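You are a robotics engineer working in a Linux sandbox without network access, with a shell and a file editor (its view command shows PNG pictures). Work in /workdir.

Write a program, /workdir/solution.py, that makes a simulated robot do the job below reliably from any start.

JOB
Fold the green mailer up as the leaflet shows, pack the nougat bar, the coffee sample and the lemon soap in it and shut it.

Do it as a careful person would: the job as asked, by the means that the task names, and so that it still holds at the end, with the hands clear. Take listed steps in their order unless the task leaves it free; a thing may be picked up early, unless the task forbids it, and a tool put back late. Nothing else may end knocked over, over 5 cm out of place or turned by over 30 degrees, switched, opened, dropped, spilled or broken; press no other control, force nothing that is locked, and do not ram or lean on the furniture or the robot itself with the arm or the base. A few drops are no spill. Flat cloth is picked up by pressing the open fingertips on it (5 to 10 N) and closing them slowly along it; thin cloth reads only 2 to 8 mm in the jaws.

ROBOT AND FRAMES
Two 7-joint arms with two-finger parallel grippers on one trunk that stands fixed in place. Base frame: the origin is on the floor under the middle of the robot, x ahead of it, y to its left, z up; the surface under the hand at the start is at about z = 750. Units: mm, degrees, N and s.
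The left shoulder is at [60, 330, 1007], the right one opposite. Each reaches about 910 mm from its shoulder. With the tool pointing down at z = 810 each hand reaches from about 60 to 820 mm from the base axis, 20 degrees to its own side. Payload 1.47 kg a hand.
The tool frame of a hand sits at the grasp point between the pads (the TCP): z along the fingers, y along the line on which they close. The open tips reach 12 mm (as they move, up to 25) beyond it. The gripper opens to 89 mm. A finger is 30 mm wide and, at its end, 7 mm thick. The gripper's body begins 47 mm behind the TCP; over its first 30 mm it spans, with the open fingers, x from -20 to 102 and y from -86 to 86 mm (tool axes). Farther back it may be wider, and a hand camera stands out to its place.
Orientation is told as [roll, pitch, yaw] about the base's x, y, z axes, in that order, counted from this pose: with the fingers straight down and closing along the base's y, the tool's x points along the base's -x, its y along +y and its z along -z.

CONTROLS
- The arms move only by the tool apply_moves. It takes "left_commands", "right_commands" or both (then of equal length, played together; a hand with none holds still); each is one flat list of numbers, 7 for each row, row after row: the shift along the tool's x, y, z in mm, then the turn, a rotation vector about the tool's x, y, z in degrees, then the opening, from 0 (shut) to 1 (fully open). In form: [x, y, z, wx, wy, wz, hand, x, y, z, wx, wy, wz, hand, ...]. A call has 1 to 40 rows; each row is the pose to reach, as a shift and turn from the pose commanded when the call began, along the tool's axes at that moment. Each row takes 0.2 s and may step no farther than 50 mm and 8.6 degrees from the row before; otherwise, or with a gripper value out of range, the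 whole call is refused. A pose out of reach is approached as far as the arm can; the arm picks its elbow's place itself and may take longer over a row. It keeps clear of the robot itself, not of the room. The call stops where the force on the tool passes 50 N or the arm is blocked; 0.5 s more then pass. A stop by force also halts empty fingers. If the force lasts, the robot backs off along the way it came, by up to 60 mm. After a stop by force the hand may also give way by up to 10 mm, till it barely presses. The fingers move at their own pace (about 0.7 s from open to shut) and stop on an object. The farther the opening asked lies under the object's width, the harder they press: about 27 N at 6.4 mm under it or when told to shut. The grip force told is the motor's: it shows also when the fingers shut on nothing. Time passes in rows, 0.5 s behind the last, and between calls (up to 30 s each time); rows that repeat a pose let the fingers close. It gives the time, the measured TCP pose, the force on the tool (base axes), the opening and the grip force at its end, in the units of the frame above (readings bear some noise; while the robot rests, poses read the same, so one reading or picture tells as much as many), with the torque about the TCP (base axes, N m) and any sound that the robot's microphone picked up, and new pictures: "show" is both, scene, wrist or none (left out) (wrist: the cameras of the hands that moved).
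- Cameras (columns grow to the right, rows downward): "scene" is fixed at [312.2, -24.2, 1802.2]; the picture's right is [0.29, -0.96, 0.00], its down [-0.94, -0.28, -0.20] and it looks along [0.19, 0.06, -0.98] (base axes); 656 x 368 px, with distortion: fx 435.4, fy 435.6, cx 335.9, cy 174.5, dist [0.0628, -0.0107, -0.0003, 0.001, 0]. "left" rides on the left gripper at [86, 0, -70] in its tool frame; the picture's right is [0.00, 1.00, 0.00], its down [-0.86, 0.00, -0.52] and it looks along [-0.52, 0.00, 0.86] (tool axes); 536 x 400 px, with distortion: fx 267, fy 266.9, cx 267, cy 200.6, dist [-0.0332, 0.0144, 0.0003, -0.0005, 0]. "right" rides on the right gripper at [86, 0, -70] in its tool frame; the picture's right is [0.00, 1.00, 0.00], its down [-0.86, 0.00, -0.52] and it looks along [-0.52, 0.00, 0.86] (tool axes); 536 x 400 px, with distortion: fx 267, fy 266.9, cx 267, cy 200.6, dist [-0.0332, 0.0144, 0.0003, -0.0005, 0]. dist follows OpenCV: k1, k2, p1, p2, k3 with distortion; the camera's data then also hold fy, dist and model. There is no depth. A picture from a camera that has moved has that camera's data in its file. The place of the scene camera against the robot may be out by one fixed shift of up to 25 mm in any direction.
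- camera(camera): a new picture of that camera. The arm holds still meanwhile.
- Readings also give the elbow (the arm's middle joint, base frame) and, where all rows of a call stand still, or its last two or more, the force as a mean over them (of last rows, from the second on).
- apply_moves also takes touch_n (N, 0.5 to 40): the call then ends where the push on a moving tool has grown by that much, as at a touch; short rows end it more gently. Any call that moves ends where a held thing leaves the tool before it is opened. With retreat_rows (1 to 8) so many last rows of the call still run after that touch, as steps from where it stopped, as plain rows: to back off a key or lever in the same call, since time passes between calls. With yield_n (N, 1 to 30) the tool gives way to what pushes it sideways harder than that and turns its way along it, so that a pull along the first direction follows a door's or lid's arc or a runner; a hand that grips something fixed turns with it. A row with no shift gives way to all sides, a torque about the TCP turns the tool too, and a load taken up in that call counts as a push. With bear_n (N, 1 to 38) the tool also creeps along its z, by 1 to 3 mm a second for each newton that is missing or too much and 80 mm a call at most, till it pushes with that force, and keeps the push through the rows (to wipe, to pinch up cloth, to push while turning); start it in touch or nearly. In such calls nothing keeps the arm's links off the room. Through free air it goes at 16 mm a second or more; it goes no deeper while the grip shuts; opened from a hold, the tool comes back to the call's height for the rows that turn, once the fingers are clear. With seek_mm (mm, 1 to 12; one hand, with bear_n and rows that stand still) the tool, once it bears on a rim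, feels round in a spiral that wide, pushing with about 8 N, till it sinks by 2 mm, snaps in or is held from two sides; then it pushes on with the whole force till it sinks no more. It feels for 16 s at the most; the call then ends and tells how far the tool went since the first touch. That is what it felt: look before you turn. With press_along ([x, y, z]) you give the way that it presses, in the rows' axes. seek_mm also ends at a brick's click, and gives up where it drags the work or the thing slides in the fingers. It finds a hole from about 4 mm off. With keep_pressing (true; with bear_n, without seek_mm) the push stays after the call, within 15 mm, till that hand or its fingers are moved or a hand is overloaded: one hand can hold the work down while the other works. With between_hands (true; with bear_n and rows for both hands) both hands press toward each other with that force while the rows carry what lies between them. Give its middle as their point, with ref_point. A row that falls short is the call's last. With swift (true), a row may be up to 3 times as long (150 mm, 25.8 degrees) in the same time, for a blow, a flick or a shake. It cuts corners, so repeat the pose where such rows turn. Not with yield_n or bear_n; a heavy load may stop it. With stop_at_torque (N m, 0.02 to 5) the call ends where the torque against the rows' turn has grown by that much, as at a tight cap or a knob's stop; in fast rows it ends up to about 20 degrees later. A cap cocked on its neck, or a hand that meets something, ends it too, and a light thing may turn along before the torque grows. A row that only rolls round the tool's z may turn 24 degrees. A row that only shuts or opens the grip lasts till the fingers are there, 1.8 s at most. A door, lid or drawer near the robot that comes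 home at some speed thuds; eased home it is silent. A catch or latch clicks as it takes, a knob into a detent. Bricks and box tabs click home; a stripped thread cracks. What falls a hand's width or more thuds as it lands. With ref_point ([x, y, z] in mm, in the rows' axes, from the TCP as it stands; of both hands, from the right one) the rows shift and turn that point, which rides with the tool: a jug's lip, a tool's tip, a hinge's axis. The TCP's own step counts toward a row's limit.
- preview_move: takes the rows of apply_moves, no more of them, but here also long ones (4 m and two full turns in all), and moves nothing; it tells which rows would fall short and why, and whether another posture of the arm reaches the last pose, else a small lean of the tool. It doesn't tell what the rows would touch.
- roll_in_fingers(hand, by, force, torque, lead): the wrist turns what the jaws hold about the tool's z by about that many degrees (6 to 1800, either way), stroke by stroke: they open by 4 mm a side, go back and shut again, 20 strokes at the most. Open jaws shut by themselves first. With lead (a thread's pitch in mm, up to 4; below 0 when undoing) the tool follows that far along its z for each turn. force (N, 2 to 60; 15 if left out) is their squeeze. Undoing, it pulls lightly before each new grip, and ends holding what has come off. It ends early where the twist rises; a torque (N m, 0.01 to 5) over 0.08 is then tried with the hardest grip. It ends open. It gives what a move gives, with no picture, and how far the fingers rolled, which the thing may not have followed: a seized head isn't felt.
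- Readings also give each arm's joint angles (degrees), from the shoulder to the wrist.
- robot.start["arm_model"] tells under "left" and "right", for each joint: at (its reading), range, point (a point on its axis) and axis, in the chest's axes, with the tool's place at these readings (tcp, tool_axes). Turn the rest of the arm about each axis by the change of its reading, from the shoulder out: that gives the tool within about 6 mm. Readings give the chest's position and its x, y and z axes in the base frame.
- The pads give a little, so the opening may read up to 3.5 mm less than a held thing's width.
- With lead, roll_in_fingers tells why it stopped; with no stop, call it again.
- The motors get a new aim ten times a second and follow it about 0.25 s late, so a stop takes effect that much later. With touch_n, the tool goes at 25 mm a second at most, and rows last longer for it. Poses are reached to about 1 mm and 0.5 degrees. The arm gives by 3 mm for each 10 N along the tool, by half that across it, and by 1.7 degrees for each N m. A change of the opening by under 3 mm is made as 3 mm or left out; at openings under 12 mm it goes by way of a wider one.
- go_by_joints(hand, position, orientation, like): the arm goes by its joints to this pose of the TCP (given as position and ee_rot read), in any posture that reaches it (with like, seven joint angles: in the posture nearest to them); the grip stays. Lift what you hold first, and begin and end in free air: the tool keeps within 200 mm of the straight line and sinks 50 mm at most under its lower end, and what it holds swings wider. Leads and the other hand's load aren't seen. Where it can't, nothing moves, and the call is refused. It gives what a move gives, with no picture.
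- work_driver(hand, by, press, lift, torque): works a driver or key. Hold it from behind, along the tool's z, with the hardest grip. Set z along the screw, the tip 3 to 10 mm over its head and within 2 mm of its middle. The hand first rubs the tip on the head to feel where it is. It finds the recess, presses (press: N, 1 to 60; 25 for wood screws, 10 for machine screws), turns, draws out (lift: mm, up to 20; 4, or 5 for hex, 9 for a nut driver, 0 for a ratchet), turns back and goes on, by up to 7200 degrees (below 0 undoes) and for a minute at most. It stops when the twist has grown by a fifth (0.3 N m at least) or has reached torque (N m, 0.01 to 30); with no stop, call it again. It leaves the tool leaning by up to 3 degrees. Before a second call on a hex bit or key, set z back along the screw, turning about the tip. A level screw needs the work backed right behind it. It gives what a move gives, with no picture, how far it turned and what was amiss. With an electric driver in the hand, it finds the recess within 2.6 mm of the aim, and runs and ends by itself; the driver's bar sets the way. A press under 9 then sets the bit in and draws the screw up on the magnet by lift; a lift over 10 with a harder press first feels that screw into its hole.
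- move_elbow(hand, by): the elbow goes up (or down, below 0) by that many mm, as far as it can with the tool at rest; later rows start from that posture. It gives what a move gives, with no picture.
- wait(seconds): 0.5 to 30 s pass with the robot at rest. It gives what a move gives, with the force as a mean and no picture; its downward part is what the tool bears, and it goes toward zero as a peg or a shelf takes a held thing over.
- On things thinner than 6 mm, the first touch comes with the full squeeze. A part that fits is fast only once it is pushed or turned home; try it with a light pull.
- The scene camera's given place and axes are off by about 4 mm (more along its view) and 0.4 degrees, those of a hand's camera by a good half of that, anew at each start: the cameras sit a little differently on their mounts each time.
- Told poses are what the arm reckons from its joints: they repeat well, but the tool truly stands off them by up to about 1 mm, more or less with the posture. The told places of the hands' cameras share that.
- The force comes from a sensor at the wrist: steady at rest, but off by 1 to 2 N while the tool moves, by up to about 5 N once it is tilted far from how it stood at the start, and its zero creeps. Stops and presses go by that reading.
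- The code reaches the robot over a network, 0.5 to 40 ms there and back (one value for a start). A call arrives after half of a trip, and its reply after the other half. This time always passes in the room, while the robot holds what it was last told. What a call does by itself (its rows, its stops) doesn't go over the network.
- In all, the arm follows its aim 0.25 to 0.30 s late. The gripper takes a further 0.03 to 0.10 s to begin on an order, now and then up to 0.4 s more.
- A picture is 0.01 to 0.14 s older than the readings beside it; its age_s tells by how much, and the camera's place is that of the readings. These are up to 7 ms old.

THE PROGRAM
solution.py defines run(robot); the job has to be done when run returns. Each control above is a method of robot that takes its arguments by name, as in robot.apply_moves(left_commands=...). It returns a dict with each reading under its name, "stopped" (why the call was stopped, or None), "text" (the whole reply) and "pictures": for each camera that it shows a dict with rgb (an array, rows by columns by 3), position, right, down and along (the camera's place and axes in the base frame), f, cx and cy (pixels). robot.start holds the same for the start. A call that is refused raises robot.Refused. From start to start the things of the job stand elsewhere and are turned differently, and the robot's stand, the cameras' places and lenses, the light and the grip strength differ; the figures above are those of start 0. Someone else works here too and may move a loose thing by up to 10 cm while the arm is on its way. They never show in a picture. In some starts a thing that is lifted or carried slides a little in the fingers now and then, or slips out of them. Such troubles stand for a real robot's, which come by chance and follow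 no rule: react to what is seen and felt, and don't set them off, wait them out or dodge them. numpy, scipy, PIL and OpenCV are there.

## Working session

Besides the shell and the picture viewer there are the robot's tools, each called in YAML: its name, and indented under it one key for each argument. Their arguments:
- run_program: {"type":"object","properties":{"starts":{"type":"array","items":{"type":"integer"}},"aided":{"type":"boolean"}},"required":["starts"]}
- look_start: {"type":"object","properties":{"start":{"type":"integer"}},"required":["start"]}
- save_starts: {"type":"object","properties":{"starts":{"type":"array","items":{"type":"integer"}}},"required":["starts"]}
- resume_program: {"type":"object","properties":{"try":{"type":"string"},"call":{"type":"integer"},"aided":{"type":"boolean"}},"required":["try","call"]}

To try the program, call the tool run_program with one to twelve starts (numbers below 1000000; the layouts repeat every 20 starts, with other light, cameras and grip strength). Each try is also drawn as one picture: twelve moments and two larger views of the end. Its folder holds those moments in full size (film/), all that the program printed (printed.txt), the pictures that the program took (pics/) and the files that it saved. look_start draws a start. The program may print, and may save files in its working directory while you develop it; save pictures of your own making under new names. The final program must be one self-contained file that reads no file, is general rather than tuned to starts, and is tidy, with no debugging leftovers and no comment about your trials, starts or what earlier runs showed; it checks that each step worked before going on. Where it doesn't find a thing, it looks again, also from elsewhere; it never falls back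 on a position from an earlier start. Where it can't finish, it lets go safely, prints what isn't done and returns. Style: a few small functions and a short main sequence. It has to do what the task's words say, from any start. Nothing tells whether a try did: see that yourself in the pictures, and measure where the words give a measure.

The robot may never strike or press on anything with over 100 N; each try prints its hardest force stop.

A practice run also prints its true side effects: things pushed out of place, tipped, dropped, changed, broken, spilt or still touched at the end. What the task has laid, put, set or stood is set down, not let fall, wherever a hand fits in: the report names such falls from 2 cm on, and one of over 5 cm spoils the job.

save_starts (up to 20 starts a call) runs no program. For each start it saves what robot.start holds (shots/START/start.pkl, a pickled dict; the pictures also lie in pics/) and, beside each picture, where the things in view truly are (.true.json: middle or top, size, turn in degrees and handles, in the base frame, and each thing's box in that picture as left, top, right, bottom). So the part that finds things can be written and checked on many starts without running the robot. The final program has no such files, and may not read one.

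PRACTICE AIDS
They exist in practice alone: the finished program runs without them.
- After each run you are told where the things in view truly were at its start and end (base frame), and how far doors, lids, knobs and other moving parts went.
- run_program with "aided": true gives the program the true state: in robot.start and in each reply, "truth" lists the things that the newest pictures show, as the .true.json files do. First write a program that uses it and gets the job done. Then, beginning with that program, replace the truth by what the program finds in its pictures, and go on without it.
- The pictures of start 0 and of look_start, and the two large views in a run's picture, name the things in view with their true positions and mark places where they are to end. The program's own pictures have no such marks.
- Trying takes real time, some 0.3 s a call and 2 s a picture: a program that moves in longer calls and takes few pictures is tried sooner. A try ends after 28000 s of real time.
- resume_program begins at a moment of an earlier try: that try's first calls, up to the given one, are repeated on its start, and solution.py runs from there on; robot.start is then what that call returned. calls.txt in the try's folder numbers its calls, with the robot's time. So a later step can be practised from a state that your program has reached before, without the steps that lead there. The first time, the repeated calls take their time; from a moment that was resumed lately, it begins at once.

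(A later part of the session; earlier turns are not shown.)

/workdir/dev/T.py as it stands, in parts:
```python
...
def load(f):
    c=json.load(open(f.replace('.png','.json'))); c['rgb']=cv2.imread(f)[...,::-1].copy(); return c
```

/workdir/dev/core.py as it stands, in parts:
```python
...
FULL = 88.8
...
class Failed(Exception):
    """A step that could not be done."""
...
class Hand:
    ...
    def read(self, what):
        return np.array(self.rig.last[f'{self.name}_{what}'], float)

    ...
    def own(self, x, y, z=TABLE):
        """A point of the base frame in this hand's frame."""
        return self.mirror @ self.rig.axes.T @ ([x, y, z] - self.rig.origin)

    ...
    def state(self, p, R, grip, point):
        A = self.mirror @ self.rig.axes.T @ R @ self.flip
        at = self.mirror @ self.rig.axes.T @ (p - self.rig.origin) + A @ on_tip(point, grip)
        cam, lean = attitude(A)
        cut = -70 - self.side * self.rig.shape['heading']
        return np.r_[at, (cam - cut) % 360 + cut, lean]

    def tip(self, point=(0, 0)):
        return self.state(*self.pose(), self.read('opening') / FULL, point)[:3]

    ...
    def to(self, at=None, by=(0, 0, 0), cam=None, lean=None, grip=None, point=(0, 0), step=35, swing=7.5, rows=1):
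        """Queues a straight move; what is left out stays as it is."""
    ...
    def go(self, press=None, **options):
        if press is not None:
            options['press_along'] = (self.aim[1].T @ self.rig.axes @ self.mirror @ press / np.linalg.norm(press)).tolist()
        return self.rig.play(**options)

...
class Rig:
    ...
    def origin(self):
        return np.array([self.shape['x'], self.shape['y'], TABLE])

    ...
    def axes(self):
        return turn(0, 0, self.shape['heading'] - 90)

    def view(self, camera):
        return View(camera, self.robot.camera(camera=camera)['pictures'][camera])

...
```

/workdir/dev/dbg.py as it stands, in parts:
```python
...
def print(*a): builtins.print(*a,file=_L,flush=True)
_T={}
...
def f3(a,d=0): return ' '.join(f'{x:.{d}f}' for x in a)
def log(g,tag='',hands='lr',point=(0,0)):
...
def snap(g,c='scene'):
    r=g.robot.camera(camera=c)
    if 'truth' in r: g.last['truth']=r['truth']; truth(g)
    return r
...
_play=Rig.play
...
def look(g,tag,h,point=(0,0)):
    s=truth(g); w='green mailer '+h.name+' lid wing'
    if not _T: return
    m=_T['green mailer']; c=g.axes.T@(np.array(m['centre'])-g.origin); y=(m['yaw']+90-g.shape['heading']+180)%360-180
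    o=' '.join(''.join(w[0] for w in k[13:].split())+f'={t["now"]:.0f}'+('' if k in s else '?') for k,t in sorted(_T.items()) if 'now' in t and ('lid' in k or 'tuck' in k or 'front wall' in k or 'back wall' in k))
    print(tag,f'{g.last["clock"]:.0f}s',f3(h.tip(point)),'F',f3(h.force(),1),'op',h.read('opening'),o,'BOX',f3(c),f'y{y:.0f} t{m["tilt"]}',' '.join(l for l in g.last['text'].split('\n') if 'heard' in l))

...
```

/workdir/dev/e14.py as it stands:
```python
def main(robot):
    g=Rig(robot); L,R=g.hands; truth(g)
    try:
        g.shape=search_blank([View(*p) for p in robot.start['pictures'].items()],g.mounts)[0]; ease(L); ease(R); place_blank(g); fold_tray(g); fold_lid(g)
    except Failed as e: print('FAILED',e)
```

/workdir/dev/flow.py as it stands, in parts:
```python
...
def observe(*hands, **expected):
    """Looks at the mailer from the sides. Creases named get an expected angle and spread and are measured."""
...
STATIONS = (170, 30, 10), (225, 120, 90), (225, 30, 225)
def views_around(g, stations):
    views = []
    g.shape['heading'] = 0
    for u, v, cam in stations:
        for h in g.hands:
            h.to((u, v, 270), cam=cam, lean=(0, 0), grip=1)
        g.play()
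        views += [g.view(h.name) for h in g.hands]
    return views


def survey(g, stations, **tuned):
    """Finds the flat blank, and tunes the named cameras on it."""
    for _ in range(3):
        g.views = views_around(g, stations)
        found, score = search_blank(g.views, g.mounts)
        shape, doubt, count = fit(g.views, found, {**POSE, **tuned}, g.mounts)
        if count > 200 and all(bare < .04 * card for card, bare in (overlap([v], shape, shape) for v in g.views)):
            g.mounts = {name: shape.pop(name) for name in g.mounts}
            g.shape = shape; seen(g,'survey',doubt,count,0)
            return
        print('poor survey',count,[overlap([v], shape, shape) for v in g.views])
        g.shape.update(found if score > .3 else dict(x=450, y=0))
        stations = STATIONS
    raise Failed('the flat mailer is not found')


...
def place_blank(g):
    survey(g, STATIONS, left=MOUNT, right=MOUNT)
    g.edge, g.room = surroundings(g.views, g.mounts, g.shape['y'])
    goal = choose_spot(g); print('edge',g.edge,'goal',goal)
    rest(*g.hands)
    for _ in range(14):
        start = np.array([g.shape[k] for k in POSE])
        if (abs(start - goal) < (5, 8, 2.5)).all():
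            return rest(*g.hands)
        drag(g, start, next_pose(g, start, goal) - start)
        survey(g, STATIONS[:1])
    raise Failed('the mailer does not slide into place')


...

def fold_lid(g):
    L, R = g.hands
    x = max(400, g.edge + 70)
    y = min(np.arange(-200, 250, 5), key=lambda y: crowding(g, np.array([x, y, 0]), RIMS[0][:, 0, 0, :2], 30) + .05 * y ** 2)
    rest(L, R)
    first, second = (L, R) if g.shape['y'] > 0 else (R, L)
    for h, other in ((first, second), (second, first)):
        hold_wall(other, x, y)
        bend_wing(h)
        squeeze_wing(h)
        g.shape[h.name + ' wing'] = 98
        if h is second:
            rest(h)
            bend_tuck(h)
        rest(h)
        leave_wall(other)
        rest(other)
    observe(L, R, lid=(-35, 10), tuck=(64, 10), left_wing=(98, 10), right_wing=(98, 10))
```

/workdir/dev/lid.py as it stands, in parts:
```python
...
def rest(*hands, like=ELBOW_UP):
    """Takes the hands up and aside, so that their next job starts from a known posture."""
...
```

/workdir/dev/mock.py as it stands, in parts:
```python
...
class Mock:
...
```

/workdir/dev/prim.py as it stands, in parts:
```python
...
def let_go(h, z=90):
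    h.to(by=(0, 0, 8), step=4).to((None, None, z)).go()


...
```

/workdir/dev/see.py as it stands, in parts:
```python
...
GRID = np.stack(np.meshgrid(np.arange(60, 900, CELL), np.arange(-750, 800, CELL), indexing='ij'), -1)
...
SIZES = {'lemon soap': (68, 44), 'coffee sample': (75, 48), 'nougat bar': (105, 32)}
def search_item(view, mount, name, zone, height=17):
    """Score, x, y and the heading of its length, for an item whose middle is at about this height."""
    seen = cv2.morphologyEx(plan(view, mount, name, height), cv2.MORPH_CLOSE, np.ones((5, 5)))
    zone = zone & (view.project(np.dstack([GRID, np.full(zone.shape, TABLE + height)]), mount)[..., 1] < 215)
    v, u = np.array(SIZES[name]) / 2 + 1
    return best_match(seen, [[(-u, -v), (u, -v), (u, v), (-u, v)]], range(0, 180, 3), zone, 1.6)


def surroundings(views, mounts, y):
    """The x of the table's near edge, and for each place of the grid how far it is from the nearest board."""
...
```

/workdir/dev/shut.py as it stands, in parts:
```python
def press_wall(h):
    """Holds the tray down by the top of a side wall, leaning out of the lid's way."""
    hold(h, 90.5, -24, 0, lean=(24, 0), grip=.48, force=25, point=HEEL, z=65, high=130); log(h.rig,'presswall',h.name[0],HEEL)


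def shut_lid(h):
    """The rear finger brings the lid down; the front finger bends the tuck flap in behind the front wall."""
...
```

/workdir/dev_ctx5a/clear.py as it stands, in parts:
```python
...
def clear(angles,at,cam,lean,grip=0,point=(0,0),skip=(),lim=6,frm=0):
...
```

View /workdir/v/a.png

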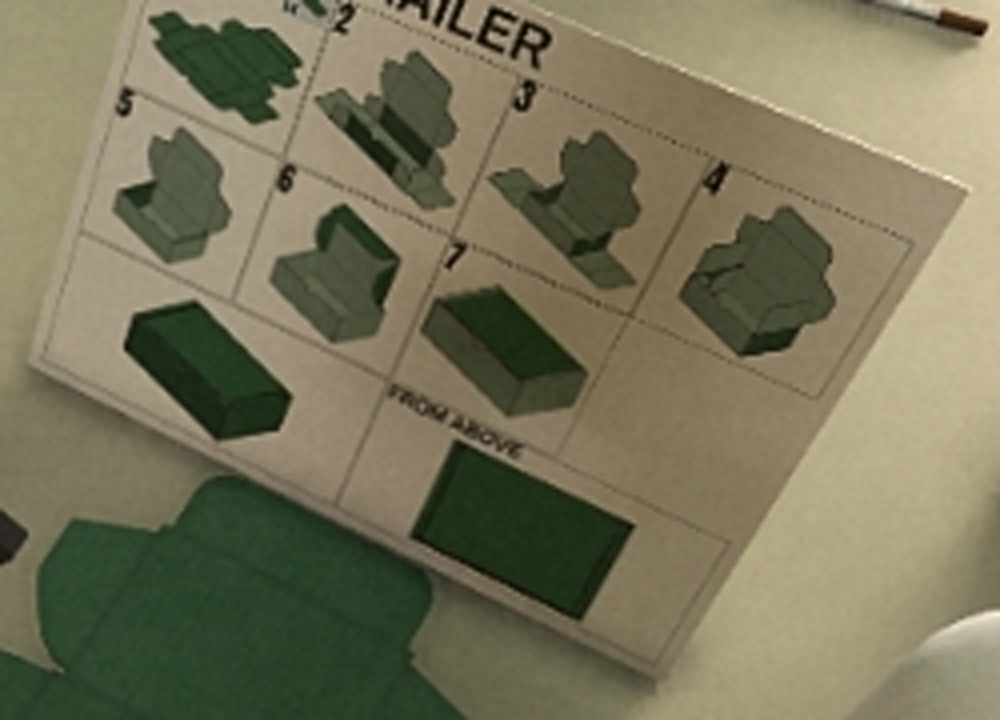

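```bash
cd /workdir && cat > dev/pack.py <<'E'


PLACES = {'nougat bar': (0, 0, 3, 180), 'coffee sample': (31, 0, 21, 270), 'lemon soap': (-33, 0, 21, 270)}


def sight(g, name):
    """Brings the nearer hand over an item, lined up with it. Looks round anew where it isn't found."""
    views, zone = g.overview, abs(GRID[..., 0] - g.edge - 260) < 260
    for _ in range(9):
        score, x, y, heading = max(search_item(v, g.mounts[v.name], name, zone) for v in views)
        t=_T.get(name); print('sight',name,len(views),f3([score*100,x,y,heading]),t and f3([*t['centre'],t['yaw'],t['tilt']]))
        if score < .42:
            rest(*g.hands)
            views = views_around(g, STATIONS)
            continue
        h = g.right if y < g.shape['y'] else g.left
        u, v, _ = h.own(x, y)
        cam = (h.side * (heading - g.shape['heading']) - 20) % 180 + 110
        settled = len(views) == 1 and np.hypot(*(h.tip() - (u, v, 0))[:2]) < 25
        h.to((None, None, max(h.tip()[2], 140))).to((u, v, 140), cam=cam, lean=(0, 0), grip=(SIZES[name][1] + 18) / FULL).go()
        if settled:
            return h
        views = [g.view(h.name)]
    raise Failed(f'the {name} is not found')


def pick(h, width):
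    """Feels for what the item lies on and grips just above that; tells whether it is held."""
    h.to((None, None, 34), step=25).go()
    h.to((None, None, -3), step=4).go(touch_n=4); log(h.rig,'felt',h.name[0])
    if h.tip()[2] < 17:
        h.to(by=(0, 0, 3)).to(grip=(width - 4) / FULL, rows=3).to(rows=3).go()
    print('grip',h.read('opening'),h.read('finger_force'))
    return h.read('finger_force') > 8


def carry(h, u, v, z, cam):
    """Takes the held item low to the tray, over its side wall in front of the wing, and down till it rests."""
    h.holding = True
    h.to((None, None, 40), step=12).to((215, -25, 40), cam=cam).to((175, -25, 82)).to((u, -25, 82)).to((u, v, 78))
    if not _play(h.rig) and not _play(h.to((u, v, z + 22), step=12).rig):
        h.to((u, v, z), step=2).go(touch_n=2.5)
    h.holding = False; log(h.rig,'put',h.name[0]); print(h.read('opening'),h.read('finger_force'))


def packed(h, name, z):
    """Looks into the tray from above."""
    g = h.rig
    h.to((0, -20, 150), cam=270, grip=1).go()
    inside = (abs((GRID - g.origin[:2]) @ g.axes[:2, :2]) < (62, 38)).all(2)
    f = search_item(g.view(h.name), g.mounts[h.name], name, inside, z + 9); t=_T.get(name); print('packed',name,f3([f[0]*100,*f[1:]]),t and f3([*g.axes.T@(t['centre']-g.origin),t['yaw'],t['tilt']]))
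    return f[0] > .3


def pack(g, name):
    (u, v, z, cam), width = PLACES[name], SIZES[name][1]
    for _ in range(5):
        h = sight(g, name)
        if pick(h, width):
            carry(h, h.side * u, v, z, cam)
        h.to(grip=min(h.grip, (width + 6) / FULL) if h.grip * FULL > width else (width + 6) / FULL, rows=3).to((None, None, 90), step=15).to((None, None, 150)).go()
        done = packed(h, name, z)
        rest(h)
        if done:
            return
    raise Failed(f'the {name} is not packed')


def shut(g):
    L, R = g.hands
    observe(L, R, lid=(g.shape['lid'], 6))
    rest(L, R)
    L.to((170, -20, 130), cam=0).go()
    press_wall(L)
    shut_lid(R)
    let_go(L, 120)
    rest(L, R)
    observe(L, R, lid=(88, 6), tuck=(90, 1), left_wing=(90, 1), right_wing=(90, 1))
E
python3 - <<'E'
s=open('dev/flow.py').read()
s=s.replace("    views = []\n    g.shape['heading'] = 0\n","    views = []\n").replace("        g.views = views_around(g, stations)\n","        g.shape['heading'] = 0\n        g.views = views_around(g, stations)\n")
s=s.replace("    g.edge, g.room = surroundings(g.views,","    g.overview = g.views\n    g.edge, g.room = surroundings(g.views,")
open('dev/flow.py','w').write(s)
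s=open('dev/core.py').read()
s=s.replace("cut = -70 -","cut = -50 -")
open('dev/core.py','w').write(s)
s=open('dev/e14.py').read()
s=s.replace("fold_lid(g)\n","fold_lid(g)\n        for name in PLACES: pack(g,name)\n        shut(g); snap(g); look(g,'end',R)\n")
open('dev/e14.py','w').write(s)
E
dev/B see prim lid shut flow pack e14; cat dev/mock.py
```

```text
"""python3 dev/mock.py [start]: dry run of solution.py: hand-hand gap, table and reach warnings"""
import sys,pickle,os,json,glob
sys.path.insert(0,'/workdir/dev')
import numpy as np
from scipy.spatial.transform import Rotation as Rot
import ik
os.chdir('/tmp'); S={}; exec(open('/workdir/solution.py').read(),S)
D=np.diag([-1.,1,-1])
class Mock:
    Refused=Exception
    def __init__(s,n):
        s.start=pickle.load(open(f'/workdir/shots/{n}/start.pkl','rb')); s.r=dict(s.start); s.n=0; s.k=int(n); s.room=None; s.out=[]
        T={}
        for f in glob.glob(f'/workdir/shots/{n}/pics/*.true.json'):
            t=json.load(open(f))
            for x in (t if isinstance(t,list) else t['things']): T[x['name']]=x
        s.r['truth']=s.start['truth']=list(T.values()); s.r['text']=''; s.r['stopped']=None
        s.P={h:[np.array(s.r[h+'_position']),Rot.from_euler('xyz',s.r[h+'_ee_rot'],degrees=True).as_matrix()@D,1.] for h in('left','right')}
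        s.q={h:s.r[h+'_joint angles'] for h in s.P}
    def apply_moves(s,**k):
        C={h:np.reshape(k[h+'_commands'],(-1,7)) for h in s.P if h+'_commands' in k}; P0={h:list(s.P[h]) for h in C}; s.n+=1
        W={'board':99,'gap':99,'table':99,'reach':0,'margin':99,'vel':0}
        for h in C:
            d=np.diff(np.vstack([np.zeros(7),C[h]]),axis=0); Q=Rot.from_rotvec(np.vstack([np.zeros(3),C[h][:,3:6]]),degrees=True)
            if np.linalg.norm(d[:,:3],axis=1).max()>50 or np.degrees((Q[:-1].inv()*Q[1:]).magnitude()).max()>8.6: print('REFUSED',s.n)
        n=len(C[list(C)[0]])
        for i in range(n):
            for h in C:
                p,R,_=P0[h]; c=C[h][i]; s.P[h]=[p+R@c[:3],R@Rot.from_rotvec(c[3:6],degrees=True).as_matrix(),c[6]]
                if True:
                    q0=np.array(s.q[h]); s.q[h],e,_=ik.ik(h,*s.P[h][:2],s.q[h],n=15); W['vel']=max(W['vel'],abs(s.q[h]-q0).max()*(s.P[h][0][2]<880)); W['reach']=max(W['reach'],e); lo,hi=np.array(ik.AM[h]['range']).T; W['margin']=min(W['margin'],np.minimum(s.q[h]-lo,hi-s.q[h]).min())
                    c=S['cloud'](*s.P[h]); far=(c-s.P[h][0])@s.P[h][1][:,2]<-15; W['table']=min(W['table'],c[far,2].min()-750)
                    if s.room is not None:
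                        j=np.int32((c[:,:2]-(60,-750))/3).clip(0,(279,516)); d=s.room[j[:,0],j[:,1]]; W['board']=min(W['board'],np.hypot(d,np.maximum(0,c[:,2]-778)).min())
            if i%2==0 or i==n-1: W['gap']=min(W['gap'],S['gap'](s.P['left'],s.P['right']))
        for h in C:
            s.r[h+'_joint angles']=list(s.q[h]); s.r[h+'_position']=s.P[h][0].tolist(); s.r[h+'_ee_rot']=Rot.from_matrix(s.P[h][1]@D).as_euler('xyz',degrees=True).tolist(); s.r[h+'_opening']=s.P[h][2]*88.8
        bad={k:round(v) for k,v in W.items() if (v>2 if k=='reach' else v>int(os.environ.get('VEL',25)) if k=='vel' else v<{'gap':10,'margin':3,'board':4}.get(k,6))}
        if bad:
            f=sys._getframe(1); names=[]
            while f.f_code.co_name not in('main','run'):
                if f.f_code.co_name not in('play','go','_play2'): names.append(f.f_code.co_name+(':%d'%f.f_lineno if not names else ''))
                f=f.f_back
            s.out.append((s.n,'<'.join(names[:2]),''.join(h[0] for h in C),bad,[np.round(s.q[h]).astype(int).tolist() for h in C]))
        s.r['stopped']='stopped in row 1: changed by as much' if 'touch_n' in k else None
        for h in C: s.r[h+'_ft_force']=(-k['bear_n']*(P0[h][1]@k.get('press_along',[0,0,1]))).tolist() if 'bear_n' in k else [0,0,0]
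        return dict(s.r)
    def move_elbow(s,hand,by):
        q=np.array(s.q[hand],float); lo,hi=np.array(ik.AM[hand]['range']).T
        for i in range(120):
            P,Q,pts,ax=ik.fk(hand,q); n=np.linalg.svd(np.vstack([np.cross(ax,P-pts).T/300,ax.T]))[2][-1]
            dz=np.cross(ax[:3],pts[3]-pts[:3])[:,2]@n[:3]
            if abs(dz)<3: break
            q2=q+2*n*np.sign(dz*by)
            if (q2<lo).any() or (q2>hi).any(): break
            q=ik.ik(hand,*s.P[hand][:2],q2)[0]
        s.q[hand]=q; s.r[hand+'_joint angles']=q.tolist(); return dict(s.r)
    def go_by_joints(s,hand,position,orientation,like):
        s.P[hand][:2]=np.array(position),Rot.from_euler('xyz',orientation,degrees=True).as_matrix()@D
        s.q[hand]=ik.follow(hand,*s.P[hand][:2],like)[0]; s.r[hand+'_joint angles']=s.q[hand].tolist(); s.r[hand+'_position']=list(position); s.r[hand+'_ee_rot']=list(orientation); return dict(s.r)
    def camera(s,camera): return {'pictures':s.start['pictures']}
    def wait(s,seconds): return dict(s.r)
S['look']=S['log']=S['tabs']=S['print']=lambda *a:0
import cv2
B=pickle.load(open('/workdir/v/boards.pkl','rb')); LAY=pickle.load(open('/workdir/v/lay.pkl','rb')); F0=pickle.load(open('/workdir/v/fit0.pkl','rb'))
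def survey(g,st,**k):
    n=g.robot.k; g.views=0
    if hasattr(g,'edge'):
        t=g.shape['heading']; S['views_around'](g,st); g.shape['heading']=t; return
    g.shape=dict(x=F0[n]['x'],y=F0[n]['y'],heading=0)
    m=np.ones(S['GRID'].shape[:2],np.uint8)
    for P in B[n][1]: cv2.fillPoly(m,[np.int32((P-S['GRID'][0,0])[:,::-1]/3)],0)
    g.robot.room=3*cv2.distanceTransform(m,cv2.DIST_L2,5); S['surroundings']=lambda *a:(B[n][0]+float(os.environ.get('DX',0)),g.robot.room)
    S['views_around'](g,st); g.robot.note='at %.0f %.0f %.0f'%(F0[n]['x'],F0[n]['y'],F0[n]['heading'])
    g.shape['heading']=F0[n]['heading']
S['search_blank']=lambda *a:(dict(x=450,y=0,heading=0),1); S['survey']=survey; S['locate']=lambda *a:True; S['Rig'].view=lambda *a:0
def lock(h): h.to((91,16,19),grip=.25).go()
def lock(h):
    h.rig.robot.note+=' [%.0f %.0f]'%(h.rig.shape['x'],h.rig.shape['y'])*(h.side>0); h.to((91,16,19),grip=.25).go()
S['lock_side']=lock
_lw=S['leave_wall']
def lw(h): h.rig.robot.note+=' [%.0f %.0f]'%(h.rig.shape['x'],h.rig.shape['y'])*(h.side>0); _lw(h)
S['leave_wall']=lw
_le=S['lift_edge']
V='-v' in sys.argv
def one(n):
    m=Mock(n); S['run'](m); o=f'== {n} calls {m.n} '+getattr(m,'note',''); last=None
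    for i,name,hs,bad,q in m.out:
        if V: o+=f'\n {i} {name} {hs} {bad} {q}'
        elif (name.split(':')[0],hs)!=last and set(bad)!={'margin'} and not(name[:4]=='rest' and set(bad)<={'margin','reach'}): o+=f'\n {i} {name} {hs} {bad}'; last=name.split(':')[0],hs
    return '\n'.join(o.split('\n')[:int(os.environ.get('N',8))])
if __name__=='__main__':
    import multiprocessing as mp
    with mp.Pool(2) as p:
        for o in p.imap(one,[a for a in sys.argv[1:] if a!='-v'] or [19]): print(o,flush=True)
```

```bash
cd /workdir && python3 - <<'E'
s=open('dev/pack.py').read()
s=s.replace("    h.to((0, -20, 150), cam=270, grip=1).go()","    h.to((None, -25, 150)).to((0, -20, 150), cam=270, grip=1).go()")
s=s.replace("""        h.to(grip=min(h.grip, (width + 6) / FULL) if h.grip * FULL > width else (width + 6) / FULL, rows=3).to((None, None, 90), step=15).to((None, None, 150)).go()
""","""        h.to(grip=max(h.grip, (width + 6) / FULL), rows=3).to((None, None, 90), step=15).to((None, None, 150)).go()
""")
open('dev/pack.py','w').write(s)
s=open('dev/mock.py').read()
s=s.replace("_le=S['lift_edge']","""def si(v,m,name,zone,h=17):
    t=S['_T'].get(name) or ITEMS[CUR[0]%20][name]; return [1,*t['centre'][:2],t['yaw']%180]
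S['search_item']=si; CUR=[0]; ITEMS={}
for n in range(40):
    for f in glob.glob(f'/workdir/shots/{n}/pics/*.true.json'):
        t=json.load(open(f))
        for x in (t if isinstance(t,list) else t['things']): ITEMS.setdefault(n%20,{})[x['name']]=x
class VV: name='left'
S['Rig'].view=lambda *a:VV""")
s=s.replace("    m=Mock(n); S['run'](m)","    CUR[0]=int(n); S['_T'].clear(); m=Mock(n); S['run'](m)").replace("g.views=0","g.views=[VV,VV]")
s=s.replace("s.r[h+'_opening']=s.P[h][2]*88.8","s.r[h+'_opening']=s.P[h][2]*88.8; s.r[h+'_finger_force']=20")
s=s.replace("not(name[:4]=='rest'","not(name[:4] in('pick','pack','carr') and set(bad)<={'board'}) and not(name[:4]=='rest'")
open('dev/mock.py','w').write(s)
E
dev/B see prim lid shut flow pack e14; time VEL=999 N=6 python3 dev/mock.py $(seq 0 19) 2>&1 | tail -70
```

```text
== 0 calls 209 at 429 37 -35 [420 -1] [400 0]
== 1 calls 209 at 402 -1 -0 [355 1] [400 0]
 169 pick:992<pack r {'board': 0, 'margin': 0}
 171 carry:1003<pack r {'board': 0, 'margin': 0}
 180 pick:992<pack r {'board': 0, 'margin': 0}
 182 carry:1003<pack r {'board': 0, 'margin': 0}
== 2 calls 209 at 397 13 1 [355 15] [400 0]
== 3 calls 209 at 472 59 -5 [440 49] [400 0]
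== 4 calls 209 at 493 72 34 [440 50] [400 0]
== 5 calls 213 at 373 -45 17 [375 33] [400 0]
 173 pick:992<pack r {'board': 0, 'margin': 0}
== 6 calls 209 at 420 24 7 [420 2] [400 0]
 182 carry:1003<pack r {'board': 0, 'margin': 0}
== 7 calls 205 at 428 -50 -1 [428 -50] [400 0]
 79 close_side:647<fold_side r {'board': 2}
== 8 calls 209 at 415 30 14 [415 -20] [400 0]
 180 pick:992<pack r {'board': 0, 'margin': 0}
 182 carry:1003<pack r {'board': 0, 'margin': 1}
== 9 calls 209 at 446 31 20 [405 61] [400 0]
== 10 calls 213 at 367 -90 -6 [375 -12] [400 0]
== 11 calls 213 at 528 61 -11 [490 139] [425 0]
== 12 calls 213 at 515 155 20 [490 81] [425 0]
== 13 calls 209 at 394 215 24 [355 193] [400 60]
 155 sight:982<pack l {'reach': 58, 'margin': 0}
 157 pick:991<pack l {'reach': 63, 'margin': 0}
 160 carry:1003<pack l {'board': 0, 'reach': 57, 'margin': 0}
== 14 calls 209 at 477 41 20 [440 -1] [400 0]
== 15 calls 222 at 402 -49 111 [355 1] [400 0]
 9 drag:878<place_blank lr {'reach': 104, 'margin': 0}
 13 views_around:820<survey lr {'reach': 201, 'margin': 0}
 14 drag:878<place_blank lr {'reach': 233, 'margin': 0}
 17 views_around:820<survey lr {'reach': 111, 'margin': 0}
 18 drag:878<place_blank lr {'reach': 216, 'margin': 0}
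== 16 calls 209 at 387 19 5 [375 1] [400 0]
== 17 calls 209 at 426 76 -20 [416 133] [400 0]
 83 close_side:647<fold_side r {'board': 3}
== 18 calls 209 at 383 72 7 [365 34] [400 0]
 158 pick:992<pack l {'board': 0, 'margin': 1}
 160 carry:1003<pack l {'board': 0, 'margin': 1}
== 19 calls 209 at 432 8 6 [405 -10] [400 0]
real	1m13.525s
user	2m20.489s
sys	0m0.663s
```

```bash
cd /workdir && python3 - <<'E'
s=open('dev/mock.py').read()
s=s.replace("t=g.shape['heading']; S['views_around']","t=g.shape['heading']; g.shape['heading']=0; S['views_around']")
open('dev/mock.py','w').write(s)
E
cat > dev/t12.py <<'E'
import sys; sys.argv=['x']; exec(open('/workdir/dev/mock.py').read().split("if __name__")[0])
for n in range(20):
    o=f'{n}'
    for name in S['PLACES']:
        t=ITEMS[n][name]; side=1 if t['centre'][1]<0 else -1
        o+=f" | {t['centre'][0]:.0f} {t['centre'][1]:.0f} c{(side*t['yaw']-20)%180+110:.0f}"
    print(o)
E
python3 dev/t12.py; VEL=999 N=60 python3 dev/mock.py -v 13 1 | grep -v rest | grep "sight\|pick\|carry"
```

```text
0 | 454 427 c255 | 655 -264 c215 | 583 -322 c224
1 | 548 311 c132 | 522 -328 c264 | 524 -236 c273
2 | 477 359 c138 | 454 -311 c227 | 512 -239 c236
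3 | 563 379 c202 | 548 -242 c142 | 624 -293 c151
4 | 657 424 c286 | 544 -314 c232 | 595 -238 c241
5 | 554 359 c205 | 410 -318 c269 | 416 -410 c278
6 | 586 359 c254 | 582 -306 c257 | 568 -397 c266
7 | 425 345 c155 | 410 -419 c168 | 501 -432 c177
8 | 558 364 c274 | 626 -290 c242 | 589 -374 c251
9 | 620 418 c154 | 537 -358 c128 | 475 -290 c137
10 | 516 357 c114 | 415 -406 c206 | 495 -360 c215
11 | 632 489 c159 | 618 -163 c245 | 584 -248 c254
12 | 562 483 c151 | 708 -209 c168 | 617 -196 c177
13 | 567 599 c288 | 479 -133 c212 | 405 -188 c221
14 | 505 400 c177 | 601 -349 c206 | 681 -304 c215
15 | 509 295 c198 | 440 -307 c115 | 485 -388 c124
16 | 530 375 c148 | 548 -289 c118 | 596 -367 c127
17 | 591 457 c164 | 428 -224 c172 | 519 -231 c181
18 | 564 410 c252 | 507 -224 c167 | 598 -238 c176
19 | 524 352 c171 | 514 -423 c275 | 499 -332 c284
 155 sight:982<pack l {'reach': 58, 'margin': 0} [[-78, 99, 119, 96, -97, 120, -175]]
 156 sight:982<pack l {'reach': 57, 'margin': 0} [[-78, 98, 119, 97, -97, 120, -175]]
 157 pick:991<pack l {'reach': 63, 'margin': 0} [[-87, 78, 87, 101, -81, 85, -175]]
 158 pick:992<pack l {'board': 0, 'reach': 57, 'margin': 0} [[-86, 78, 83, 102, -82, 81, -175]]
 159 pick:994<pack l {'board': 0, 'reach': 54, 'margin': 0} [[-87, 94, 95, 102, -97, 95, -175]]
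 160 carry:1003<pack l {'board': 0, 'reach': 57, 'margin': 0} [[-37, 92, 105, 127, -82, 104, 0]]
 169 pick:992<pack r {'board': 0} [[12, 19, 13, 130, -8, 31, -91]]
 170 pick:994<pack r {'board': 0} [[12, 18, 13, 130, -8, 32, -91]]
 171 carry:1003<pack r {'board': 0} [[19, 15, 29, 121, -10, 47, -126]]
 180 pick:992<pack r {'board': 0} [[41, 6, -18, 149, 5, 25, -112]]
 181 pick:994<pack r {'board': 0} [[41, 5, -18, 149, 4, 26, -111]]
 182 carry:1003<pack r {'board': 0} [[56, 21, -6, 109, 3, 50, -131]]
 158 pick:992<pack l {'board': 0} [[-1, 22, 3, 124, -2, 34, -38]]
 159 pick:994<pack l {'board': 0} [[-1, 21, 3, 124, -2, 34, -38]]
 160 carry:1003<pack l {'board': 0} [[16, 11, 29, 125, -7, 45, -40]]
 166 sight:982<pack r {'margin': 1} [[9, 2, -9, 124, 0, 54, -174]]
 167 sight:982<pack r {'margin': 1} [[9, 2, -9, 124, 0, 54, -174]]
 168 pick:991<pack r {'margin': 0} [[4, 14, -4, 130, 2, 37, -175]]
 169 pick:992<pack r {'board': 0, 'margin': 0} [[3, 19, -3, 130, 2, 31, -175]]
 170 pick:994<pack r {'board': 0, 'margin': 0} [[3, 18, -3, 130, 2, 32, -175]]
 171 carry:1003<pack r {'board': 0, 'margin': 0} [[23, 7, 19, 130, -3, 44, -136]]
 177 sight:982<pack r {'margin': 2} [[34, 5, -22, 122, 2, 54, -173]]
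 178 sight:982<pack r {'margin': 2} [[34, 5, -22, 122, 2, 54, -173]]
 179 pick:991<pack r {'margin': 0} [[22, 15, -11, 127, 5, 38, -175]]
 180 pick:992<pack r {'board': 0, 'margin': 0} [[19, 20, -7, 128, 5, 32, -175]]
 181 pick:994<pack r {'board': 0, 'margin': 0} [[19, 19, -7, 128, 5, 33, -175]]
 182 carry:1003<pack r {'board': 0, 'margin': 0} [[38, 14, 10, 120, -3, 46, -131]]
```

```bash
cd /workdir && sed -i 's/cut = -50 -/cut = -70 -/' dev/core.py && sed -i "s/g.shape\['heading'\]) - 20) % 180 + 110/g.shape['heading']) + 25) % 180 + 65/" dev/pack.py && dev/B see prim lid shut flow pack e14;  VEL=999 N=6 python3 dev/mock.py $(seq 0 19) 2>&1 | grep -v "^== " | sort | uniq -c | head -30
```

```text
      1  79 close_side:647<fold_side r {'board': 2}
      1  83 close_side:647<fold_side r {'board': 3}
```

run_program:
  starts: [19]
  aided: true

```text
start 19: the program ran to its end; ended at 171 s after 79 calls; force stops 0; side effects: sample box is still touched; picture: runs/066_start19/film.png
truly, at the start (base frame, mm): green mailer middle [435.0, 9.0, 751.0], turned -84.0 degrees; nougat bar middle [524.0, 352.0, 767.0], turned 99.0 degrees; green mailer inside top [439.0, 10.0, 753.0], turned -84.0 degrees; coffee sample middle [514.0, -423.0, 767.0], turned 5.0 degrees; lemon soap middle [499.0, -332.0, 767.0], turned 14.0 degrees; green mailer left outer wall middle [421.0, 131.0, 751.0], turned to -0.0 degrees (shut 90.0, open 0.0); green mailer left back ear middle [508.0, 134.0, 751.0], turned to 0.0 degrees (shut 90.0, open 0.0); green mailer left wall top middle [418.0, 163.0, 751.0], turned to 0.0 degrees (shut 90.0, open 0.0); green mailer left inner wall middle [414.0, 195.0, 751.0], turned to 0.0 degrees (shut 90.0, open 0.0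); green mailer back wall middle [522.0, 19.0, 751.0], turned to -0.0 degrees (shut 90.0, open 0.0); green mailer left front ear middle [336.0, 115.0, 751.0], turned to -0.0 degrees (shut 90.0, open 0.0); green mailer front wall middle [348.0, 0.0, 751.0], turned to 0.0 degrees (shut 90.0, open 0.0); green mailer left lid wing middle [598.0, 131.0, 751.0], turned to 0.0 degrees (shut 90.0, open 0.0); green mailer lid middle [608.0, 28.0, 751.0], turned to -0.0 degrees (shut 90.0, open 0.0); green mailer right inner wall middle [455.0, -176.0, 751.0], turned to 0.0 degrees (shut 90.0, open 0.0); green mailer right outer wall middle [448.0, -112.0, 751.0], turned to -0.0 degrees (shut 90.0, open 0.0)
truly, at the end (base frame, mm): green mailer middle [412.0, -11.0, 751.0], turned -88.0 degrees; nougat bar middle [524.0, 352.0, 767.0], turned 99.0 degrees; green mailer inside top [416.0, -11.0, 753.0], turned -88.0 degrees; coffee sample middle [514.0, -423.0, 767.0], turned 5.0 degrees; lemon soap middle [499.0, -332.0, 767.0], turned 14.0 degrees; green mailer front wall middle [357.0, -13.0, 780.0], turned to 96.1 degrees (shut 90.0, open 0.0); green mailer back wall middle [472.0, -10.0, 781.0], turned to 88.5 degrees (shut 90.0, open 0.0); green mailer left outer wall middle [409.0, 111.0, 752.0], turned to 0.5 degrees (shut 90.0, open 0.0); green mailer left front ear middle [336.0, 96.0, 781.0], turned to -42.8 degrees (shut 90.0, open 0.0); green mailer left back ear middle [486.0, 101.0, 779.0], turned to -40.0 degrees (shut 90.0, open 0.0); green mailer left wall top middle [408.0, 143.0, 752.0], turned to -0.0 degrees (shut 90.0, open 0.0); green mailer lid middle [500.0, -9.0, 860.0], turned to -27.0 degrees (shut 90.0, open 0.0); green mailer left lid wing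 middle [498.0, 95.0, 861.0], turned to 0.4 degrees (shut 90.0, open 0.0); green mailer left inner wall middle [407.0, 175.0, 752.0], turned to -0.0 degrees (shut 90.0, open 0.0); green mailer right front ear middle [342.0, -122.0, 781.0], turned to -42.8 degrees (shut 90.0, open 0.0); green mailer right outer wall middle [416.0, -134.0, 752.0], turned to 0.1 degrees (shut 90.0, open 0.0)
truly, parts that move: green mailer left outer wall turns from 90 (shut) to 0 (open) degrees: -0 at the start, -0 to 1.4 on the way, 0.5 at the end; green mailer left back ear turns from 90 (shut) to 0 (open) degrees: 0 at the start, -78 to 0.1 on the way, -40 at the end; green mailer left wall top turns from 90 (shut) to 0 (open) degrees: 0 at the start, 0 to 0.1 on the way, -0 at the end; green mailer left inner wall turns from 90 (shut) to 0 (open) degrees: 0 at the start, 0 to 0 on the way, -0 at the end; green mailer back wall turns from 90 (shut) to 0 (open) degrees: -0 at the start, -0 to 162.9 on the way, 88.5 at the end; green mailer left front ear turns from 90 (shut) to 0 (open) degrees: -0 at the start, -74.9 to -0 on the way, -42.8 at the end; green mailer front wall turns from 90 (shut) to 0 (open) degrees: 0 at the start, 0 to 161.5 on the way, 96.1 at the end; green mailer left lid wing turns from 90 (shut) to 0 (open) degrees: 0 at the start, 0 to 0.4 on the way, 0.4 at the end
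```

```bash
cd /workdir && dev/L 260 | grep -v "^press\|^hold\|^drag" | tail -22; cat runs/066*/printed.txt | tail -5; dev/V -5 -4 -3
```

```text
second  76s |r -23.4 -113.3 0.8 F 0.4 -5.5 0.2 | bw=4 BOX 2 3 5 y0 t4 
flat    81s |r 1.8 -100.6 21.8 F -1.7 -0.8 -0.7 | bw=9 fw=3 BOX 2 5 11 y0 t9 
tilt    86s |l -2.0 113.3 2.9 F 1.7 -1.0 20.4 |r -0.0 44.4 150.7 F -0.8 -1.6 -1.0 GAP25 | bw=79 fw=4 l=3 BOX 2 56 63 y0 t82 
down    90s |l -2.0 113.2 2.5 F 1.4 -0.6 19.6 |r 54.8 -100.3 23.7 F -1.2 -0.2 0.2 | bw=32 BOX 2 14 34 y0 t33 
free    92s |l 0.9 94.3 62.3 F 0.2 -0.2 0.0 |r 54.8 -110.6 12.9 F -0.9 -0.3 0.2 | bw=32 BOX 1 11 33 y0 t32 
rock    94s |l 38.8 28.4 16.4 F 0.3 0.1 0.2 |r 54.5 -111.7 12.8 F -1.0 -0.1 0.1 | bw=31 BOX 1 3 13 y0 t11 
rock    96s |l 38.5 28.9 10.6 F 1.5 -0.0 4.7 |r 55.2 -112.1 11.7 F -0.6 -1.1 -1.0 | bw=31 fw=4 BOX 1 4 11 y0 t9 STOP:row 6 (left hand): the force on the tool changed  
front   105s |l 36.6 18.6 1.9 F 3.7 -2.0 28.0 |r 52.0 -31.9 35.5 F -1.4 -3.1 0.6 | bw=31 fw=122 BOX 4 9 1 y2 t0 
keep    110s |r 49.9 -18.6 19.4 F 0.6 -3.5 16.1 GAP22 | bw=31 fw=150 lfe=-40 rfe=-40 BOX 4 10 1 y2 t0 
SEE l 115s n212 r0.003 at 418 -9 1.7 err 0.1 1.9 -0.3 sd 0.4 0.4 | f=158~11(156) b=34~2(31) l=-3~3(0)
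under   123s |l 58.0 249.8 74.2 F 0.5 -0.5 0.3 |r 47.3 -17.7 24.9 F 0.2 -0.6 15.1 | bw=31 fw=161 lfe=-73 rfe=-73 BOX 2 -0 1 y0 t0 
up      128s |l 57.7 1.8 196.6 F -0.1 0.2 0.5 |r 47.3 -17.7 24.8 F -0.2 -0.8 15.8 | bw=105 fw=161 lfe=-74 l=8 rfe=-74 BOX 2 -0 1 y0 t0 
low     132s |l -44.5 48.7 53.1 F 0.8 1.9 1.6 |r 47.3 -17.7 24.6 F 0.5 -0.5 16.5 | bw=106 fw=161 lfe=-75 rfe=-75 BOX 2 -0 1 y0 t0 
back    134s |l -44.9 30.4 44.5 F -0.5 8.1 2.1 |r 47.3 -17.8 24.6 F 1.0 -1.6 16.8 | bw=127 fw=162 lfe=-75 l=-12 rfe=-75 BOX 2 -0 1 y0 t0 
keep    146s |l -46.3 14.2 18.6 F 1.4 9.0 15.4 GAP17 | bw=162 fw=162 lbe=-78 lfe=-75 l=-59 rbe=-78 rfe=-75 tf=-2 BOX 2 -1 1 y0 t0 
off     154s |l 210.9 16.5 145.2 F -0.1 0.3 0.6 |r 141.6 -112.4 126.7 F -0.7 0.1 -0.5 | bw=162? fw=97 lbe=-40 lfe=-43 l=-59? rbe=-78? rfe=-43 tf=-2? BOX 2 -6 1 y0 t0 
SEE l+r 162s n438 r0.025 at 412 -11 1.7 err 0.3 -0.1 -0.3 sd 0.3 0.4 | f=100~1(97) b=90~1(162) l=-25~1(-27) lfe=-45~1(-43) lbe=-42~2(-40) rfe=-46~1(-43) rbe=-37~1(-40)
poor 160 28666 1761
poor 158 28652 1761
poor 210 20985 1544
poor 209 20981 1537
FAILED the mailer is not seen as expected
['072_left.png', '093_left.png', '094_right.png']
```

View /workdir/v/a.png

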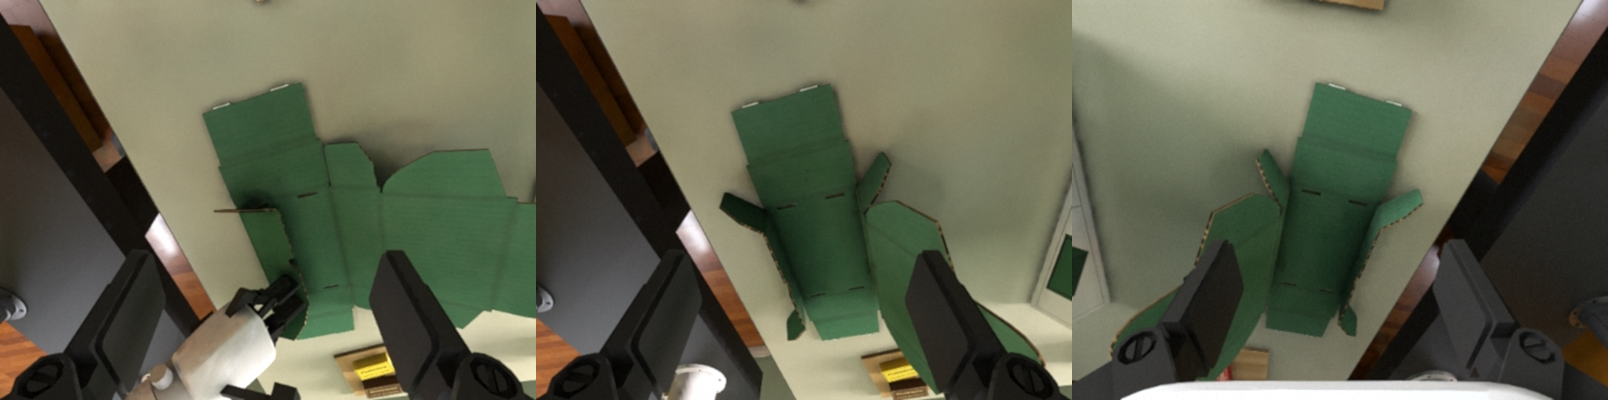

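```bash
cd /workdir && dev/V -2 -1; tail -14 runs/066*/calls.txt | cut -c1-110; ls runs
```

```text
['100_right.png', '102_right.png']
66 153.8 s apply_moves
67 155.7 s apply_moves
68 156.7 s go_by_joints
69 158.4 s go_by_joints
70 161.7 s apply_moves
71 161.7 s camera
72 161.7 s camera
73 164.8 s apply_moves
74 166.3 s apply_moves
75 168.1 s apply_moves
76 169.2 s apply_moves
77 169.2 s camera
78 171.1 s apply_moves
79 171.1 s camera
002_start17
003_start1
004_start1
005_start1
006_start4
007_start19
008_start19
009_start19
010_start19
011_start19
012_start19
013_start19
014_start19
015_start19
016_start19
017_start19
018_start19
019_start19
020_start19
021_start19
022_start19
023_start19
024_start19
025_start19
026_start19
027_start19
028_start19
029_start19
030_start19
031_start19
032_start19
033_start19
034_start19
035_start19
036_start19
037_start19
038_start19
039_start19
040_start19
041_start19
042_start19
043_start19
044_start19
045_start19
046_start19
047_start19
048_start19
049_start19
050_start19
051_start19
052_start19
053_start19
054_start19
055_start19
056_start19
057_start19
058_start19
059_start13
059_start15
059_start4
060_start13
060_start15
060_start4
061_start13
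061_start15
062_start16
063_start13
063_start15
064_start13
066_start19
```

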